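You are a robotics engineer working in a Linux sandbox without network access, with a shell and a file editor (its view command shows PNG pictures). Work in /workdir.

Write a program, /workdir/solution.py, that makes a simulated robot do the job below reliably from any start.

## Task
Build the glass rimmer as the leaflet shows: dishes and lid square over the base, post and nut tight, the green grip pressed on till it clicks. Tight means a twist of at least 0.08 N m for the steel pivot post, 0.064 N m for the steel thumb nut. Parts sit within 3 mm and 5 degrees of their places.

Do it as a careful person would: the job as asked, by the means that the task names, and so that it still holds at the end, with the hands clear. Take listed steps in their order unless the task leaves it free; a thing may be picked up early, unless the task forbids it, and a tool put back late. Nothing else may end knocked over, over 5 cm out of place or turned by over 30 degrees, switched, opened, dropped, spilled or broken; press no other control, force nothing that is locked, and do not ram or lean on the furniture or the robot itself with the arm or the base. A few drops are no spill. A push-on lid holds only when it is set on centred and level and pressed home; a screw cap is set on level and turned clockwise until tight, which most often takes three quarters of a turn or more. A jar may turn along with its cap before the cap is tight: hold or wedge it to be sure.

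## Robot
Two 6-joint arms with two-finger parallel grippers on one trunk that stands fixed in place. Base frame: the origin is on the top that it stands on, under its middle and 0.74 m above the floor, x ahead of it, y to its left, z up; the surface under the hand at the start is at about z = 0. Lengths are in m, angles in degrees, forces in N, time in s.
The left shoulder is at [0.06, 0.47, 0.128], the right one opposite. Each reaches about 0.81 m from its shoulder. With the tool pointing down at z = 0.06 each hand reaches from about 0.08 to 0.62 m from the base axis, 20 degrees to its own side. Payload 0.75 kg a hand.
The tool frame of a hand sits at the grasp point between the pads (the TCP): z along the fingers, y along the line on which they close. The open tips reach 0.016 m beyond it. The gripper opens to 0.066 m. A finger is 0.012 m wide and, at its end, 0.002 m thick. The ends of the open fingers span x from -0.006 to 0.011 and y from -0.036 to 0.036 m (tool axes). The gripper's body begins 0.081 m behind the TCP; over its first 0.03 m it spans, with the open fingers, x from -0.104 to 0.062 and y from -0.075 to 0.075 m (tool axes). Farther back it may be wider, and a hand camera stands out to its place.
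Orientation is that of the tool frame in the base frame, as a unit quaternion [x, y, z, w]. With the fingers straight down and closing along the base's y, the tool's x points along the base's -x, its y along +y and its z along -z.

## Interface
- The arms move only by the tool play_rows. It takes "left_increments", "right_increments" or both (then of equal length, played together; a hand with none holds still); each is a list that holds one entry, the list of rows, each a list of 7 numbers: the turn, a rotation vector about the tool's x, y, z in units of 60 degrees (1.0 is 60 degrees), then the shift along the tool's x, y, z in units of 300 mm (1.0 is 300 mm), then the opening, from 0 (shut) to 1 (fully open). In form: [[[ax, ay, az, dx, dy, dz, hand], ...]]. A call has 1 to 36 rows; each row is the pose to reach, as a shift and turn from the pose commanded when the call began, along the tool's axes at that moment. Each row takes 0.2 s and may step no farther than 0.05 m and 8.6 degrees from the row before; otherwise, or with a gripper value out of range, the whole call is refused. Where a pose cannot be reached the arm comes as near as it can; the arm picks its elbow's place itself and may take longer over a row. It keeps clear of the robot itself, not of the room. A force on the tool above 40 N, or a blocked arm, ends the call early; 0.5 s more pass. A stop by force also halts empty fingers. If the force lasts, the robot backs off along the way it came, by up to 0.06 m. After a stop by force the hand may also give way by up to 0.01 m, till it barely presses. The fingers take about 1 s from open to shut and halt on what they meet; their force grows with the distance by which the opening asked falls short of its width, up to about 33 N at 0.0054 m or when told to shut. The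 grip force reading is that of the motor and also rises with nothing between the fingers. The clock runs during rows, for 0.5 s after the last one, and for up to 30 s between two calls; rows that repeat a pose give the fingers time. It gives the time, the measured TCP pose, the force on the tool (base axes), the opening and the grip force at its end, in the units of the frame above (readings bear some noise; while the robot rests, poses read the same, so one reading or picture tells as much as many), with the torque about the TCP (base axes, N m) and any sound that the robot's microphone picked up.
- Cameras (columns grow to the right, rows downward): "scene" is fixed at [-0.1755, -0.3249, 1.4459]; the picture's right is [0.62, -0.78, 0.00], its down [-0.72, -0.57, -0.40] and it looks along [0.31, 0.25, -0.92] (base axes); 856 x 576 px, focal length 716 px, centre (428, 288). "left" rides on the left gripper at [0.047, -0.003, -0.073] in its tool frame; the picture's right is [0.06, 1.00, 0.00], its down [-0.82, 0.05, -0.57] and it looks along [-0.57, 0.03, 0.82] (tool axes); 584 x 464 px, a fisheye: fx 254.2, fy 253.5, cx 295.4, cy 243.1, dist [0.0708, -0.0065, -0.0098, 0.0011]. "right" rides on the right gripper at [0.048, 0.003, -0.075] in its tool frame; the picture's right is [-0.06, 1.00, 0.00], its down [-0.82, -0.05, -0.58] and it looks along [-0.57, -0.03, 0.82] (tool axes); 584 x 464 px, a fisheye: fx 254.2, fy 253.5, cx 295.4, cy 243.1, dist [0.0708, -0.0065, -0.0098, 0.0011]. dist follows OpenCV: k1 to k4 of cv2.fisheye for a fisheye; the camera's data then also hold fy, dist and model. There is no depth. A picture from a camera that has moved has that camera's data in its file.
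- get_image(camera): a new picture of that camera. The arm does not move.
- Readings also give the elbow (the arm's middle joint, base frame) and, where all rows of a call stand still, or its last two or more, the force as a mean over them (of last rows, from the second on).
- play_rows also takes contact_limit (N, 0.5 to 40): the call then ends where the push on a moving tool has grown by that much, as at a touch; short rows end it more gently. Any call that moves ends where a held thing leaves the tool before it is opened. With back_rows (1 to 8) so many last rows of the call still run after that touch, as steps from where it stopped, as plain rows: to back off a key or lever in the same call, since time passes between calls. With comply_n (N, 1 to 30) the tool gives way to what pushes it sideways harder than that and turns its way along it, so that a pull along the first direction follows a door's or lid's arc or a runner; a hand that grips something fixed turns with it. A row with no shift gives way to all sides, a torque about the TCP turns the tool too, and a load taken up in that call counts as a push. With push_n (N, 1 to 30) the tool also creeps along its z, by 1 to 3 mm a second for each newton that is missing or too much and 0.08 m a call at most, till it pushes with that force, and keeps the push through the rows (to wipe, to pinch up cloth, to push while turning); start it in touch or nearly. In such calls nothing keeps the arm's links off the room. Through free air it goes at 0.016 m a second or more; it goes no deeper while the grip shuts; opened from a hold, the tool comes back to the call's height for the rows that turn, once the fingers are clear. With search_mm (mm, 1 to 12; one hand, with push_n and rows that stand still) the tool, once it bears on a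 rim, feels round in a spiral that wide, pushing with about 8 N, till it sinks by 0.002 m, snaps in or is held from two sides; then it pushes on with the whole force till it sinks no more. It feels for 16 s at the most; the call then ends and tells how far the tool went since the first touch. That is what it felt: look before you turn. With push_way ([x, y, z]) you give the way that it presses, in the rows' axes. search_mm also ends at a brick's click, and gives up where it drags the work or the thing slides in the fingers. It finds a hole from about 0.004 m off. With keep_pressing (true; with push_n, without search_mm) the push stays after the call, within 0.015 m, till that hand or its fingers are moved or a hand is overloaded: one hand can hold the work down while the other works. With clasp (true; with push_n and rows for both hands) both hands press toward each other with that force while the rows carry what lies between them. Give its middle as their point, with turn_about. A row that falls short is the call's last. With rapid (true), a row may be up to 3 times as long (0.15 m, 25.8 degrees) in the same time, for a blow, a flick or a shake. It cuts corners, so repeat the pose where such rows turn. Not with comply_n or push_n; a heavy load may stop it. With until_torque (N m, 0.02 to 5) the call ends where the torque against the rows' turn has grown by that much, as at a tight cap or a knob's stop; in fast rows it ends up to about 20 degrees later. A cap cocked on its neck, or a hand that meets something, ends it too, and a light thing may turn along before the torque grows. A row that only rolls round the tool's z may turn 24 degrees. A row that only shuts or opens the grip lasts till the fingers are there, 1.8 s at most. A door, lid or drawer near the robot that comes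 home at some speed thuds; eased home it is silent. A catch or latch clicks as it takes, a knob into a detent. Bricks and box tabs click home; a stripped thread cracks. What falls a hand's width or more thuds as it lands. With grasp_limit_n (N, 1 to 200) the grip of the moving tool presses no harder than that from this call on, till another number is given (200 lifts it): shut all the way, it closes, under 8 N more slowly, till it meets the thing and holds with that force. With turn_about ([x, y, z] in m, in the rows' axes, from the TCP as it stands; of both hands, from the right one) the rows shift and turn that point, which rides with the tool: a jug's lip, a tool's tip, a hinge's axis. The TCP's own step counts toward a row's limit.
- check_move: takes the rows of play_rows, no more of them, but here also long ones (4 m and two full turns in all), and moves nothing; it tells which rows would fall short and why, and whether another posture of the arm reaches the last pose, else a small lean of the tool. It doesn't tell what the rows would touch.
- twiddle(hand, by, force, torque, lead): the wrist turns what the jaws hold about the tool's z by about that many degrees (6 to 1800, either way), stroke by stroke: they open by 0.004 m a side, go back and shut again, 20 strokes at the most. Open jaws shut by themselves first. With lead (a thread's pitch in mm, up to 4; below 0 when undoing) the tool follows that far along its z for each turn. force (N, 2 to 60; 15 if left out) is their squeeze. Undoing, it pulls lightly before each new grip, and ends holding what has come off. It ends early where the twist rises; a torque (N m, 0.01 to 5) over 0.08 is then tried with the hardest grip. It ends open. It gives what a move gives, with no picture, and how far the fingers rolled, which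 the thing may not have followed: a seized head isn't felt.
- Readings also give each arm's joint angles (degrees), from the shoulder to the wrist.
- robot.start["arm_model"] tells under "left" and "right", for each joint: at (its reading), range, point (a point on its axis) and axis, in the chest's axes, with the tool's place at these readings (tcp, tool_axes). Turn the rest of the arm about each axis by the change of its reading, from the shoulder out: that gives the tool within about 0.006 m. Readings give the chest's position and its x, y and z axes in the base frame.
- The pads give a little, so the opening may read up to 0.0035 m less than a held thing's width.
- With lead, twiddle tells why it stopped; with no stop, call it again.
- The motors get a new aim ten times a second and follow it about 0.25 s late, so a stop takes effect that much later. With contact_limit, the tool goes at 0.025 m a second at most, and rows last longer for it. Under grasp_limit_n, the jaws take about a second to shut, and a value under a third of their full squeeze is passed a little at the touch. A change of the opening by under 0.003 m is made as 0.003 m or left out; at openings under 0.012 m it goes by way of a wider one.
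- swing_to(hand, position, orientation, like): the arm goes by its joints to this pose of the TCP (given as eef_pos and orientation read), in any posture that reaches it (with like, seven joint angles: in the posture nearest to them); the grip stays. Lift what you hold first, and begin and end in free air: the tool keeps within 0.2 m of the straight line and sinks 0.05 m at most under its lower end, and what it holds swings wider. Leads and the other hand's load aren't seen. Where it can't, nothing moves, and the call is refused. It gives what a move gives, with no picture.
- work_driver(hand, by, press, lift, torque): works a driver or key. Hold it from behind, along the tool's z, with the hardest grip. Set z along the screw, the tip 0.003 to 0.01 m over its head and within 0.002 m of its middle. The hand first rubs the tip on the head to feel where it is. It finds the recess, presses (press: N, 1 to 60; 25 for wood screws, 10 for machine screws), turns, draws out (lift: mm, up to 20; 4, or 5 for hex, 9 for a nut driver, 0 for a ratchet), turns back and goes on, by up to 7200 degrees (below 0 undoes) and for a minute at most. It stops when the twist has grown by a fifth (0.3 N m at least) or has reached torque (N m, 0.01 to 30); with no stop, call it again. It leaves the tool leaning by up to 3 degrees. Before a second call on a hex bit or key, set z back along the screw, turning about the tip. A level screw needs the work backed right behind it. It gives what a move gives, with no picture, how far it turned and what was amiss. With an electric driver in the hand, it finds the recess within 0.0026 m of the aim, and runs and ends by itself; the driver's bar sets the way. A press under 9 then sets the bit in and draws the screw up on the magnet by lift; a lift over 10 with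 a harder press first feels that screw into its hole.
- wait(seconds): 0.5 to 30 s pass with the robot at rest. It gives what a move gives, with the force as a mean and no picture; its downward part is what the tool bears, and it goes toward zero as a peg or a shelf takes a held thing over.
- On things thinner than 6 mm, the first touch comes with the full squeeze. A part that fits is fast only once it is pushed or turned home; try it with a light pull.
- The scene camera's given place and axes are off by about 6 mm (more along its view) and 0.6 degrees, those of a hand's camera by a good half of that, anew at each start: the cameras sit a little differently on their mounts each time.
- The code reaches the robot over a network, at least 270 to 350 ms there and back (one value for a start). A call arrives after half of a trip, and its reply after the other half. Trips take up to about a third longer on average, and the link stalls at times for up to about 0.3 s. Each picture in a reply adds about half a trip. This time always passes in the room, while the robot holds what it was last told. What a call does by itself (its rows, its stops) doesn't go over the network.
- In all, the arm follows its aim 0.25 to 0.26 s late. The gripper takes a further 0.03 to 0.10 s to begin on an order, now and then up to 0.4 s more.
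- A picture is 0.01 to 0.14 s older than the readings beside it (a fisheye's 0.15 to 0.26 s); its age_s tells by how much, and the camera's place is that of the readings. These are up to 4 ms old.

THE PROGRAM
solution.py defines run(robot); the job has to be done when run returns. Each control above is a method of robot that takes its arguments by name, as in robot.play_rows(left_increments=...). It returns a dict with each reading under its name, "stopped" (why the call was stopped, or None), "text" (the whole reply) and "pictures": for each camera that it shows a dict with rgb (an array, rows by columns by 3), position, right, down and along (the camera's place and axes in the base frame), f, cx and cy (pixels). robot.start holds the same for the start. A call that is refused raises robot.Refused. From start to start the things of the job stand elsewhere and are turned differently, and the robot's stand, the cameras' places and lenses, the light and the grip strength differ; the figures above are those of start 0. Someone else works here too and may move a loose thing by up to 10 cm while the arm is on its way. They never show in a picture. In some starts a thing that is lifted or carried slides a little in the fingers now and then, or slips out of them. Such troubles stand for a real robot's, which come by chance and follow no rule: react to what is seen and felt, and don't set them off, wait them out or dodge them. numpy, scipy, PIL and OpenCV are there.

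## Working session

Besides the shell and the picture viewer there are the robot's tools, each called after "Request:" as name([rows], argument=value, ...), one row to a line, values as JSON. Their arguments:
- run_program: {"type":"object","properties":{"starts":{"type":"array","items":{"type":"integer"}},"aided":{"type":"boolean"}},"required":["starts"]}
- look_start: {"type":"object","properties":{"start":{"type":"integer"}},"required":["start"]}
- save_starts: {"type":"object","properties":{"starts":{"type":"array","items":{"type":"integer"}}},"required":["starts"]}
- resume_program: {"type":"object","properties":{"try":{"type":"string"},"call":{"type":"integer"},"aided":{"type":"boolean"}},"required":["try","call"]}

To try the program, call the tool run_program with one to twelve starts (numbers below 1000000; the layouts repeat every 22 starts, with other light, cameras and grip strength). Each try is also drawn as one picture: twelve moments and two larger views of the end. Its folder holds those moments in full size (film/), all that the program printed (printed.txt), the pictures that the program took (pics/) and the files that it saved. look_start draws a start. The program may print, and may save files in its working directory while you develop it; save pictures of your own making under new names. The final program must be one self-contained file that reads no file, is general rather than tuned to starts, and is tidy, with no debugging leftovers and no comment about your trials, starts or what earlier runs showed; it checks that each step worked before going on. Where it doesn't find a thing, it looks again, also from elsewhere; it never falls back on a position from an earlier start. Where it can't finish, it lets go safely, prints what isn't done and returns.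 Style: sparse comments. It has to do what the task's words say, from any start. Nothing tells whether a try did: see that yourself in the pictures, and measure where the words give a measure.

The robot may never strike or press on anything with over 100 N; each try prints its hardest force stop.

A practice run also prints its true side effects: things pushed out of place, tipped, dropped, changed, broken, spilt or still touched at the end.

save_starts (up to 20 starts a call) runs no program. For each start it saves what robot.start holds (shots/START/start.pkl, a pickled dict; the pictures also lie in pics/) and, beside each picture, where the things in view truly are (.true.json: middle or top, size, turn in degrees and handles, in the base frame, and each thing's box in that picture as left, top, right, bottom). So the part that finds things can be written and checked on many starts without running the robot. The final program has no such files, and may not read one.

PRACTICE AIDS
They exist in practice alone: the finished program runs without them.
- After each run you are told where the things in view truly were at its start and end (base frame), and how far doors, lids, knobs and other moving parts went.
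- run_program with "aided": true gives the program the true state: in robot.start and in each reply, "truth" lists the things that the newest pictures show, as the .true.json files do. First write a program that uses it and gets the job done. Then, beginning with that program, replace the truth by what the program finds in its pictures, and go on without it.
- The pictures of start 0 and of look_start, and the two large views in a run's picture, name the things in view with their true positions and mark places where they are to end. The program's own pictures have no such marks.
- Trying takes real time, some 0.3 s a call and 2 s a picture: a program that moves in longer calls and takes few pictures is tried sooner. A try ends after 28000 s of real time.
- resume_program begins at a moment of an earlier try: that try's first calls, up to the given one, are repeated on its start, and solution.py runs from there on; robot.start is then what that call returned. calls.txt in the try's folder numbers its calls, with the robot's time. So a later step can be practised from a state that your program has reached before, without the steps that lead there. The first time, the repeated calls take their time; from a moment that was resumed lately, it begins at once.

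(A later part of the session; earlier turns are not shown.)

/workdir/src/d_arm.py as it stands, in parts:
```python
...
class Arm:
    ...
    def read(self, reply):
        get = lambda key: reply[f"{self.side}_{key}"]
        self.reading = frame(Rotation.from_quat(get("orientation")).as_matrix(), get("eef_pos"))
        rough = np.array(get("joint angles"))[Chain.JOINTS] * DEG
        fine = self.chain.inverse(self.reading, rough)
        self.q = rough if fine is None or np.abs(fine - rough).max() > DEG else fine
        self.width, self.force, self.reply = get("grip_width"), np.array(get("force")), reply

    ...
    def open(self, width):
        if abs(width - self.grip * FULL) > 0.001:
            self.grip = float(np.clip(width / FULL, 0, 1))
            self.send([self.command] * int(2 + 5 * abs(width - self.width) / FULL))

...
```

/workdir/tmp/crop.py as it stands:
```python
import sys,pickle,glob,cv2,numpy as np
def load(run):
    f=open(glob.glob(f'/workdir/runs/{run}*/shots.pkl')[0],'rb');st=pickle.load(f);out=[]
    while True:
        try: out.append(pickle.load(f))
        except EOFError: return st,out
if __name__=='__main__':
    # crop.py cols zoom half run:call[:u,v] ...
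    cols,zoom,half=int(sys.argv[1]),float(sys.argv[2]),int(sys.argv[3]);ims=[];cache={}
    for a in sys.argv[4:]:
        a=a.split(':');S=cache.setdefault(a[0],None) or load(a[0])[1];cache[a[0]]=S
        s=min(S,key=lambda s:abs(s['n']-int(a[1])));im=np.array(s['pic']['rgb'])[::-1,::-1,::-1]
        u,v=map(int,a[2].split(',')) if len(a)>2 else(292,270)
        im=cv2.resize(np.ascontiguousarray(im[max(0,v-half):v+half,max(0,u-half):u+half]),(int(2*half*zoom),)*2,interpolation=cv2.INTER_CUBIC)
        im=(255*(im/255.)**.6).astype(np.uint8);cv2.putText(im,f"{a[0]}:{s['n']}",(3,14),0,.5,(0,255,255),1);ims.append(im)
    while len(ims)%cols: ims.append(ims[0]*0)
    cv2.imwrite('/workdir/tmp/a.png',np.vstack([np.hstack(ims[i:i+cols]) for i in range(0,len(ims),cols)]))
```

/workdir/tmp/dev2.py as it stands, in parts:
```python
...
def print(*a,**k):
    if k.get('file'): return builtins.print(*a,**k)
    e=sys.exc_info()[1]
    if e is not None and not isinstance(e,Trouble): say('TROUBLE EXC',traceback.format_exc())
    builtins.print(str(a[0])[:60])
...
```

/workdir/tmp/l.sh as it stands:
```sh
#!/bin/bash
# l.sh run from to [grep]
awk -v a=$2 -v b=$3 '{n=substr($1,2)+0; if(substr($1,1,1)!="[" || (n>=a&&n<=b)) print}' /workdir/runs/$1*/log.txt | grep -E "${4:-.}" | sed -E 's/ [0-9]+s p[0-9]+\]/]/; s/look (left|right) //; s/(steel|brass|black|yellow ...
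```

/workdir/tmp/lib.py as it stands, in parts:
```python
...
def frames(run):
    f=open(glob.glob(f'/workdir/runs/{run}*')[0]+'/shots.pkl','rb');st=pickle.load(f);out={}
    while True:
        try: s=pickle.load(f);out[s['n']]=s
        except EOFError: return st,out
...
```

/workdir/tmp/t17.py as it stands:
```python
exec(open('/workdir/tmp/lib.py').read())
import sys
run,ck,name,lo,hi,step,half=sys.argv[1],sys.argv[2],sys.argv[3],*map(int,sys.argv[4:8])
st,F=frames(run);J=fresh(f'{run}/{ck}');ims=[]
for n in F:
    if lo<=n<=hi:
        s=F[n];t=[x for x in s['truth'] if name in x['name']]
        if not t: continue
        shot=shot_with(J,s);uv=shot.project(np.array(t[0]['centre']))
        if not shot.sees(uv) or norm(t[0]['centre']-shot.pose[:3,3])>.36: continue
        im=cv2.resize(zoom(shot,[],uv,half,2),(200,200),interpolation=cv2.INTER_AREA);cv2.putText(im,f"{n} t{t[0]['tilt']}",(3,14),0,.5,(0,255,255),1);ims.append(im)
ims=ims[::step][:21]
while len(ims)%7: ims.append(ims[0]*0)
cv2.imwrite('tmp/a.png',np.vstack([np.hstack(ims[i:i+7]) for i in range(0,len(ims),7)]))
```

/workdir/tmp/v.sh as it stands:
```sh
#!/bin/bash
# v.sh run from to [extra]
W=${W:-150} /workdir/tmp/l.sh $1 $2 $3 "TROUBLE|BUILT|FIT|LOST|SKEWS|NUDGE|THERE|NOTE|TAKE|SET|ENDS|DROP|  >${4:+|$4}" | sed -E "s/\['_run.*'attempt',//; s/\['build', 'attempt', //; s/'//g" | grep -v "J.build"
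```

View /workdir/tmp/a.png

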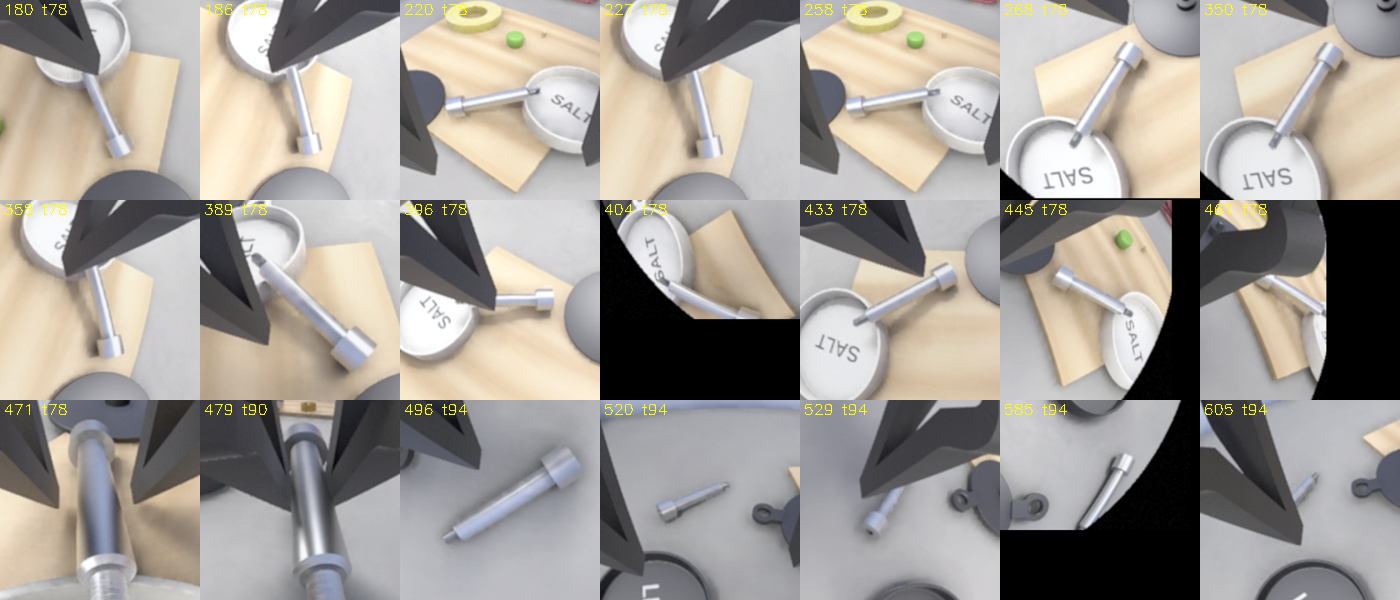

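```bash
cd /workdir && for s in 122 129 130 114; do echo "== $s"; n=$(grep -m1 "FIT yellow" runs/047_start$s/log.txt | sed -E 's/^\[([0-9]+).*/\1/'); W=190 tmp/v.sh 047_start$s 60 $n 'push' | grep -vE "NOTE (base|lid|sponge|.* dish|spacer|nut|grip)|TAKE.*base|FIT base" | cut -c1-190 | head -32; done
```

```text
== 122
[78] FIT post cpu 43
[127] NOTE post 0.47 [311 -452 10.] err [-5.1 -4.7 1.4]
[130] NOTE post 0.56 [310 -451 9.] err [-5.6 -3.6 0.4]
[134] TAKE right post direct yaw -116 lean 0 [6 -13 131 -4 61 127.]
[156] push [2.8 -1.2 13.2][-1 -0 0.1][2.7 1.7 16.7] None
[159] DROP post travel [279 -97 92.]
[159] TROUBLE dropped [fit_post, bring, travel, go, move, follow, _dropping]
[169] FIT post cpu 57
[175] NOTE post 0.57 [280 -97 3.] err [1.4 -1.2 3.4]
[177] NOTE post 0.51 [280 -97 4.] err [1.2 -1.2 4 ]
[180] TAKE right post direct yaw -175 lean 0 [62 19 92 -4 68 -119.]
[204] push [0.6 -1.5 13.2][-0.8 0.6 0.3][0.6 2.1 16.2] None
[218] push [10.6 -0.7 14.5][0.8 -1.2 -0.4][1.8 1.5 11.7] 23.5
[236] push [-0.6 1.6 9.2][0.5 -0.3 0.1][1.4 6.5 8.5] 18.2
[237] TROUBLE the post doesnt sit in its place  fit, fit_post, fix]
[244] FIT post cpu 66
[248] THERE post [192.3 6.5 14.3] yaw 175.8 z [0.9 -0.3] [192 7 13.] yaw 120.0 0
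[260] push [2.3 4.3 14.4][1.7 -0.1 0.2][-1.8 -4 14.8] None
[384] FIT sponge cpu 72
== 129
[68] FIT post cpu 34
[70] NOTE post 0.59 [320 -465 5.] err [2.1 -1.6 -3.1]
[72] TROUBLE the base isnt where it was  fit, fit_post, view_rier, look]
[74] FIT post cpu 36
[99] NOTE post 0.60 [320 -465 5.] err [2.2 -1.5 -3.7]
[101] TAKE right post direct yaw 117 lean 0 [3 -11 130 -2 62 -116.]
[115] DROP post lift [318 -462 36.]
[115] TROUBLE dropped [fit, fit_post, pick, rise, move, follow, _dropping]
[121] SET DOWN post
[125] push [-1 4.2 27.5][2.3 -1.5 0.1][-0.8 -1.4 26.5] 27.7
[126] > play_rows {} stopped in row 19 (right hand): the force on the tool passed its limit at 40 N (the readings are from after the stop); the coanded pose is now the measured one
[126] TROUBLE the right arm stopped: stopped in row 19 (right hand): the force on the tool passed its limit at 40 N (the readings are from after the stop); the coanded pose is now the measur
[132] SET DOWN post
[136] push [3.1 4.1 27.9][2.2 -1.9 -0.2][2.4 3.2 24.9] 28.3
[137] > play_rows {} stopped in row 21 (right hand): the force on the tool passed its limit at 40 N (the readings are from after the stop); the coanded pose is now the measured one
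[137] TROUBLE the right arm stopped: stopped in row 21 (right hand): the force on the tool passed its limit at 40 N (the readings are from after the stop); the coanded pose is now the measur
[142] TROUBLE the post is no longer in the fingers  recover, look, refit, lose]
[144] FIT post cpu 47
[147] NOTE post 0.51 [364 -326 20.] err [3 -0.3 -0.6] 89/90
[152] NOTE post 0.43 [363 -329 19.] err [2 -2.8 -0.3] 88/90
[154] TAKE right post STAGE yaw 28 lean 28 [27 34 84 -2 91 -2.]
[170] SET DOWN post
[175] push [-0.3 0.1 0.2][-0.1 -0 -0.1][1.1 0.3 1.9] 0.3
[176] push [-0.4 0.8 3.5][0.2 0 0.4][-7.1 -4.2 0.6] 3.5
[181] NOTE post 0.65 [399 -67 1.] err [5.4 -1 1.7]
[181] TAKE right post direct yaw 173 lean 0 [51 38 61 -2 82 -124.]
[208] push [-0.1 -1.6 13.1][-1 0.2 0 ][0.1 3.8 16.1] None
[229] push [5 2.8 13 ][1.4 -0.7 -0.3][1.4 4 15.4] 22.0
[256] push [-0.3 0.8 7 ][0.1 -0.1 -0.1][-1.1 1.4 13.5] 16.0
[393] FIT sponge cpu 63
== 130
[81] FIT post cpu 40
[86] NOTE post 0.60 [317 -444 10.] err [2.2 5.5 1.4]
[89] TAKE right post direct yaw 131 lean 0 [7 -12 131 -3 62 -129.]
[113] DROP post lift [315 -446 41.]
[113] TROUBLE dropped [fit, fit_post, pick, rise, move, follow, _dropping]
[118] TROUBLE the post is no longer in the fingers  recover, look, refit, lose]
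[119] FIT post cpu 43
[125] NOTE post 0.59 [317 -300 10.] err [1.2 3.9 1.7]
[127] NOTE post 0.55 [317 -301 10.] err [0.9 3.3 2 ]
[130] TAKE right post direct yaw -100 lean 0 [34 -4 122 -3 62 130.]
[150] push [0.5 -2.9 13.5][-1.3 0.1 -0 ][-2 4.2 15.9] None
[164] push [-1.5 -1.4 6.4][0.4 0.1 0 ][0.1 4.4 12.8] 15.4
[290] FIT sponge cpu 51
== 114
[73] FIT post cpu 51
[78] NOTE post 0.60 [288 -448 7.] err [-5.5 0.3 -1.5]
[84] TAKE right post direct yaw 2 lean 0 [7 -17 135 -2 60 0.]
[108] push [1.8 -2.1 13.8][-1 -0.3 0.1][-2.6 6.7 14.6] None
[124] push [-1 -0.8 5.4][0 -0.5 0 ][-0.3 4.6 11.1] 14.4
[280] FIT sponge cpu 58
```

```bash
cd /workdir && for s in 116 120 130; do echo "== $s"; n=$(grep -m1 "FIT steel nut" runs/047_start$s/log.txt | sed -E 's/^\[([0-9]+).*/\1/'); tmp/v.sh 047_start$s $n 1400 'push|width|see.*nut' | grep -vE "NOTE (base|lid|sponge|.* dish|spacer|grip)|TAKE.*base|FIT base" | head -$((s==130?42:20)); done
```

```text
== 116
[689] FIT nut cpu 137
[710] NOTE nut 0.70 [414 265 2.] err [9.4 5.4 -7.3]
[712] NOTE nut 0.69 [416 258 6.] err [10.5 -1.8 -3.2]
[712] TAKE left nut direct yaw 93 lean 0 [31 20 102 -2 59 122.]
[716] see nut 0.68 s1.00 d [-1.7 1.4 0.9] err [8.8 -0.4 -2.3] 
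[718] see nut 0.64 s1.00 d [-0.2 0.3 -0.2] err [8.6 -0.1 -2.4] 
[721] see nut 0.59 s1.00 d [-0.2 0.3 0.4] err [8.4 0.2 -2 ] 
[722] width 0.0282 33.1
[728] > play_rows {} heard: thud
[729] DROP nut travel [195 -3 138.]
[729] TROUBLE dropped [fit_nut, bring, travel, go, move, follow, _dropping]
[733] FIT nut cpu 148
[735] NOTE nut 0.43 [173 22 3.] err [7.1 0.9 -1 ] 0/160
[745] NOTE nut 0.50 [171 21 6.] err [5.2 0.3 1.8] 0/160
[745] TAKE left nut direct yaw -33 lean 20 [83 22 103 -23 46 61.]
[749] see nut 0.42/0.42 s1.00 d [0.5 -0 0.4] err [5.7 0.3 2.2] 0/160 
[751] see nut 0.40/0.40 s1.00 d [0.3 -0.4 -0.6] err [6 -0.1 1.6] 0/160 
[758] see nut 0.38/0.38 s1.00 d [-0.1 -0 -0.3] err [5.8 -0.1 1.3] 0/160 
[759] width 0.0282 32.2
[770] push [-0.5 -0.8 1 ][0.1 0.1 0.1][2 -7.7 9.5] 106.5
== 120
[666] FIT nut cpu 126
[671] NOTE nut 0.69 [385 221 6.] err [1.6 0.4 -3.2]
[671] TAKE left nut direct yaw -161 lean 0 [38 19 104 -0 56 -123.]
[674] see nut 0.80 s1.00 d [-1.5 0.1 0.9] err [0.2 0.5 -2.3] 
[676] see nut 0.70 s1.00 d [-0.4 -0.2 0.1] err [-0.3 0.3 -2.2] 
[678] see nut 0.64 s1.00 d [-0.2 -0.2 0.2] err [-0.5 0.1 -2 ] 
[679] width 0.0291 31.1
[685] > play_rows {} heard: thud
[686] DROP nut travel [329 131 116.]
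[686] TROUBLE dropped [fit_nut, bring, travel, go, move, follow, _dropping]
[692] FIT nut cpu 129
[735] TROUBLE the nut is nowhere to be seen  fit, inspect, find]
[736] FIT nut cpu 163
[779] TROUBLE the nut is nowhere to be seen  fit, inspect, find]
[810] FIT nut cpu 223
[850] TROUBLE the nut is nowhere to be seen  fit, inspect, find]
[851] FIT nut cpu 256
[891] TROUBLE the nut is nowhere to be seen  fit, inspect, find]
[892] FIT nut cpu 293
[935] TROUBLE the nut is nowhere to be seen  fit, inspect, find]
== 130
[725] FIT nut cpu 117
[731] NOTE nut 0.57 [468 224 4.] err [0.4 3.9 -5.4]
[731] TAKE left nut direct yaw -150 lean 0 [31 31 84 1 65 -119.]
[734] see nut 0.68 s1.00 d [-1.5 -0.4 1.3] err [-1.1 3.5 -4.1] 
[736] see nut 0.63 s1.00 d [-0.2 -0.2 -0 ] err [-1.3 3.3 -4.2] 
[741] see nut 0.64 s1.00 d [-0.4 -0.2 0.3] err [-1.7 3.1 -3.9] 
[747] see nut 0.63 s1.00 d [0 -0 -0.1] err [-1.6 3.1 -3.9] 
[748] width 0.0291 32.3
[756] DROP nut travel [195 -6 133.]
[756] TROUBLE dropped [fit_nut, bring, travel, go, move, follow, _dropping]
[762] FIT nut cpu 120
[826] TROUBLE the nut is nowhere to be seen  fit, inspect, find]
[827] FIT nut cpu 149
[828] > play_rows {} heard: thud
[885] TROUBLE the nut is nowhere to be seen  fit, inspect, find]
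[919] NOTE nut 0.56 [204 36 13.] err [0 2.9 -1.7] 90/90
[919] FIT nut cpu 196
[929] NOTE nut 0.53 [205 29 6.] err [1.6 -4.3 -9.3] 90/90
[929] TROUBLE no way to take the nut fit, fit_nut, pick, grasp, cheapest]
[930] FIT nut cpu 200
[957] NOTE nut 0.56 [204 36 13.] err [0.1 2.6 -2 ] 90/90
[967] NOTE nut 0.54 [205 31 9.] err [1.3 -2.6 -6 ] 90/90
[967] TROUBLE no way to take the nut fit, fit_nut, pick, grasp, cheapest]
[969] FIT nut cpu 218
[1001] NOTE nut 0.55 [204 36 14.] err [0 2.9 -1.3] 90/90
[1010] NOTE nut 0.53 [204 31 10.] err [0.7 -2.4 -4.7] 90/90
[1010] TAKE left nut STAGE yaw -23 lean 45 [88 23 114 -67 44 117.]
[1014] see nut 0.52 s0.99 d [-0.4 3.3 5.7] err [0.4 0.9 0.9] 90/90 
[1017] see nut 0.55 s1.00 d [-0.6 0.4 0.4] err [-0 1.3 1.3] 90/90 
[1026] see nut 0.53 s1.00 d [-0.3 0.4 -0 ] err [-0.1 1.6 1.3] 90/90 
[1027] width 0.0168 31.9
[1030] SET DOWN nut
[1035] push [-2 0.5 -2.8][0.1 0.1 -0.1][0.8 1.3 2.5] 11.8
[1036] push [0.4 -0.2 -1.2][0.2 -0.2 -0.5][-3.2 1.8 -5.3] 16.3
[1047] NOTE nut 0.43 [400 75 11.] err [-1.9 3.6 -4.1] 90/90
[1047] TAKE left nut STAGE yaw -88 lean 40 [37 27 103 58 36 -95.]
[1052] see nut 0.53 s1.00 d [0 -2.5 3.4] err [-1.7 1.1 -0.8] 90/90 
[1054] see nut 0.51 s1.00 d [-0.3 -0.5 -0.9] err [-2 0.6 -1.7] 90/90 
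[1056] see nut 0.46/0.47 s1.00 d [-0.2 -0.3 -0.1] err [-2.1 0.3 -1.8] 90/90 
[1057] width 0.0288 31.9
[1060] SET DOWN nut
[1066] push [-1 0.6 -1.9][0.2 0.3 0 ][-1.2 1 3.2] 1.8
```

```bash
cd /workdir && tmp/v.sh 047_start116 770 900 'push|width|rolls|FIX|held' | grep -vE "NOTE (base|lid|sponge|.* dish|spacer|grip)" | head -22; echo; tmp/v.sh 047_start130 1066 1140 'push|width' | head -14; python - <<'E'
exec(open('/workdir/tmp/lib.py').read())
for run,lo,hi in (('047_start116',733,860),('047_start120',686,760),('047_start130',756,920)):
    st,F=frames(run);last=None
    for n in F:
        t=[(x['centre'],x['tilt']) for x in F[n]['truth'] if 'nut' in x['name']]
        if lo<=n<=hi and t and t!=last: print(run,n,t);last=t
E
```

```text
[770] push [-0.5 -0.8 1 ][0.1 0.1 0.1][2 -7.7 9.5] 106.5
[771] FIX nut [-0.5 -0.8 0 ] TRUE [-10 -110 8.] yaw 172.0 70 base [266 4 0.] yaw -175.0 0
[773] > play_rows {} heard: thud, thud
[788] rolls *12 *7 *10 *8 *9 *10 *11 *9 *8 *10 *7 *6 *11
[791] TROUBLE the fingers missed the nut  fit, fit_nut, screw]
[795] FIT nut cpu 156
[850] TROUBLE the nut is nowhere to be seen  fit, inspect, find]
[880] FIT nut cpu 207

[1066] push [-1 0.6 -1.9][0.2 0.3 0 ][-1.2 1 3.2] 1.8
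[1067] push [0.3 -0.7 -2.4][-0.1 -0 0.1][-1.5 1.2 -6.2] 3.2
[1073] NOTE nut 0.73 [401 72 -6.] err [-0.8 4.3 -6 ]
[1073] TAKE left nut direct yaw 75 lean 0 [49 41 68 1 70 123.]
[1081] width 0.0288 32.3
[1096] push [0.8 0.1 0.9][0 -0.3 0 ][2.7 -5.5 9.3] 106.4
047_start116 735 [([0.166, 0.021, 0.013], 160)]
047_start116 762 [([0.166, 0.021, 0.042], 160)]
047_start116 766 [([0.184, -0.004, 0.151], 167)]
047_start116 769 [([0.183, -0.004, 0.134], 179)]
047_start116 772 [([-0.088, -0.116, 0.013], 94)]
047_start116 790 [([-0.43, 0.414, -0.725], 90)]
047_start120 696 [([-0.006, 0.058, 0.015], 90)]
047_start130 766 [([0.202, -0.004, 0.115], 90)]
047_start130 830 [([0.207, 0.041, 0.015], 90)]
```

```bash
cd /workdir && for s in 125; do echo "== $s"; n=$(grep -m1 "DROP pink" runs/047_start$s/log.txt | sed -E 's/^\[([0-9]+).*/\1/'); tmp/v.sh 047_start$s $n 1400 'width' | grep -vE "NOTE (base|lid|sponge|red dish|spacer|nut)|TAKE.*(base|spacer|red|lid)|FIT (base|spacer|red|lid)" | cut -c1-130 | head -50; done; echo == 114;  W=130 tmp/v.sh 047_start114 0 1200 | grep -B3 -A3 "passed its" | head -9
```

```text
== 125
[472] DROP pink dish travel [299 3 151.]
[472] TROUBLE dropped [fit_ring, bring, travel, go, move, follow, _dropping]
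[477] FIT pink dish cpu 89
[540] TROUBLE the pink dish is nowhere to be seen  fit, inspect, find]
[541] FIT pink dish cpu 156
[544] THERE pink dish [292 5.8 27.9] yaw -169.9 z [-0.1 0.6] [289 4 69.] yaw -172.0 31
[544] TAKE right pink dish direct yaw 10 lean 1 [72 32 79 0 69 62.]
[554] width 0.0281 29.2
[558] TROUBLE the pink dish doesnt sit in its place  fit, fit_ring, fix]
[571] NOTE grip 0.63 [204 -452 7.] err [-4.4 -4.2 -2 ]
[592] FIT pink dish cpu 221
[647] TROUBLE the pink dish is nowhere to be seen  fit, inspect, find]
[648] FIT pink dish cpu 297
[654] NOTE pink dish 0.56 [293 1 27.] err [3.2 -1.9 -42.5] yaw -1.5 2/31
[656] NOTE pink dish 0.63 [279 1 62.] err [-10.3 -2 -7.4] yaw -169.8 32/31
[656] TAKE left pink dish STAGE yaw -175 lean 32 [49 37 68 29 94 -128.]
[675] width 0.0017 29.0
[678] SET DOWN pink dish
[690] NOTE pink dish 0.67 [440 38 0.] err [-0.9 -1 0.4] yaw -0.7
[690] TAKE right pink dish direct yaw 68 lean 0 [51 48 54 1 77 -18.]
[707] width 0.0281 29.1
[769] width 0.0244 28.9
[823] width 0.0023 29.3
[826] SET DOWN red dish
[854] width 0.0281 29.8
[903] width 0.0244 28.9
[964] width 0.0281 29.2
[991] FIT nut cpu 381
[1001] TAKE left nut direct yaw -146 lean 0 [19 25 94 3 61 -126.]
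[1010] width 0.0287 29.2
[1203] > play_rows {} stopped in row 1 (left hand): the held thing left the tool; the coanded pose is now the measured one
[1203] TROUBLE the left arm stopped: stopped in row 1 (left hand): the held thing left the tool; the coanded pose is now the measu
[1207] FIT nut cpu 394
[1211] TROUBLE the base isnt where it was  fit, on_rier, view_rier, look]
[1213] FIT nut cpu 396
[1219] THERE nut [197.3 -7.1 99.2] yaw -176.9 z [0.3 0.4] [198 -7 101.] yaw 21.0 0
[1262] FIT grip cpu 403
[1267] NOTE grip 0.69 [206 -449 9.] err [-2 -1.2 -0.2]
[1267] ENDS [0 -0 1.] err [-2 -1.2 -0.2]
[1269] TAKE right grip direct yaw 1 lean 10 [7 -18 150 2 56 4.]
[1277] width 0.0264 28.8
[1281] DROP grip lift [209 -448 39.]
[1281] TROUBLE dropped [fit, fit_grip, pick, rise, move, follow, _dropping]
[1286] FIT grip cpu 405
[1292] NOTE grip 0.67 [225 -395 4.] err [-6.6 -2.6 -5.4] 0/180
[1295] NOTE grip 0.61 [230 -392 7.] err [-2.2 0.1 -2 ] 0/180
[1295] ENDS [-0 -0 -1.] err [-2.1 0.3 -1.7] 180/180
[1297] TAKE right grip STAGE yaw 30 lean 30 [27 7 131 -1 71 -3.]
[1316] width 0.0267 28.9
[1319] SET DOWN grip
== 114
[597] FIT spacer cpu 101
[600] THERE spacer [208.8 -15.8 80.8] yaw -172.6 z [0.1 -0.4] [210 -16 80.] yaw -119.0 0
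[600] TAKE right spacer direct yaw -52 lean 0 [73 26 78 -2 73 121.]
[623] > play_rows {} stopped in row 2 (right hand): the force on the tool passed its limit at 40 N (the readings are from after th
[623] TROUBLE the right arm stopped: stopped in row 2 (right hand): the force on the tool passed its limit at 40 N (the readings a
[627] FIT spacer cpu 105
[629] THERE spacer [207.2 -14.7 80.9] yaw -172.3 z [0 -0.2] [210 -15 80.] yaw -118.0 0
[629] TAKE right spacer direct yaw -167 lean 0 [74 26 78 -2 74 -123.]
```

```bash
cd /workdir && python tmp/t17.py 047_start116 ck_nut_733 nut 700 770 1 45
```

```text
(no output)
```

View /workdir/tmp/a.png

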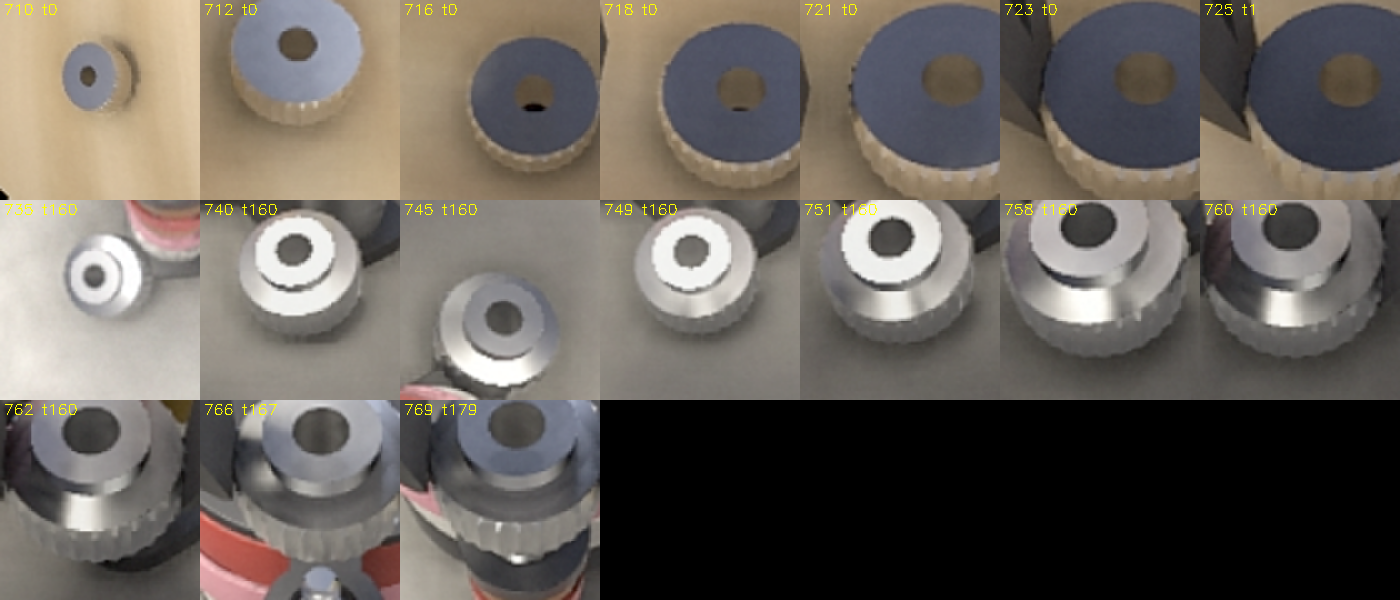

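```bash
cd /workdir && cat build.sh && wc -l src/*.py && ls runs | tail -15
```

```text
#!/bin/bash
# build.sh [checkpoint.pkl|-] [stop index]   (dev build);  build.sh final
cd /workdir
if [ "$1" = final ]; then cat src/*.py > solution.py; else
cat src/[a-y]*.py tmp/dev.py tmp/dev2.py > solution.py
if [ -n "$1" -a "$1" != - ]; then echo "RESUME='$(base64 -w0 $1)'" >> solution.py; else echo "RESUME=None" >> solution.py; fi
echo "STOP=${2:-0};INJECT=${INJECT:-0};SEED=${SEED:-0}" >> solution.py; fi
python -c "import solution" && echo built
   151 src/a_core.py
   268 src/b_vision.py
   140 src/c_shapes.py
   224 src/d_arm.py
   104 src/e_map.py
   131 src/f_find.py
   251 src/g_plan.py
   345 src/h_hands.py
   456 src/i_job.py
    13 src/z_run.py
  2083 total
044_start98
045_start94
046_start101
047_start110
047_start114
047_start116
047_start117
047_start119
047_start120
047_start122
047_start123
047_start125
047_start126
047_start129
047_start130
```

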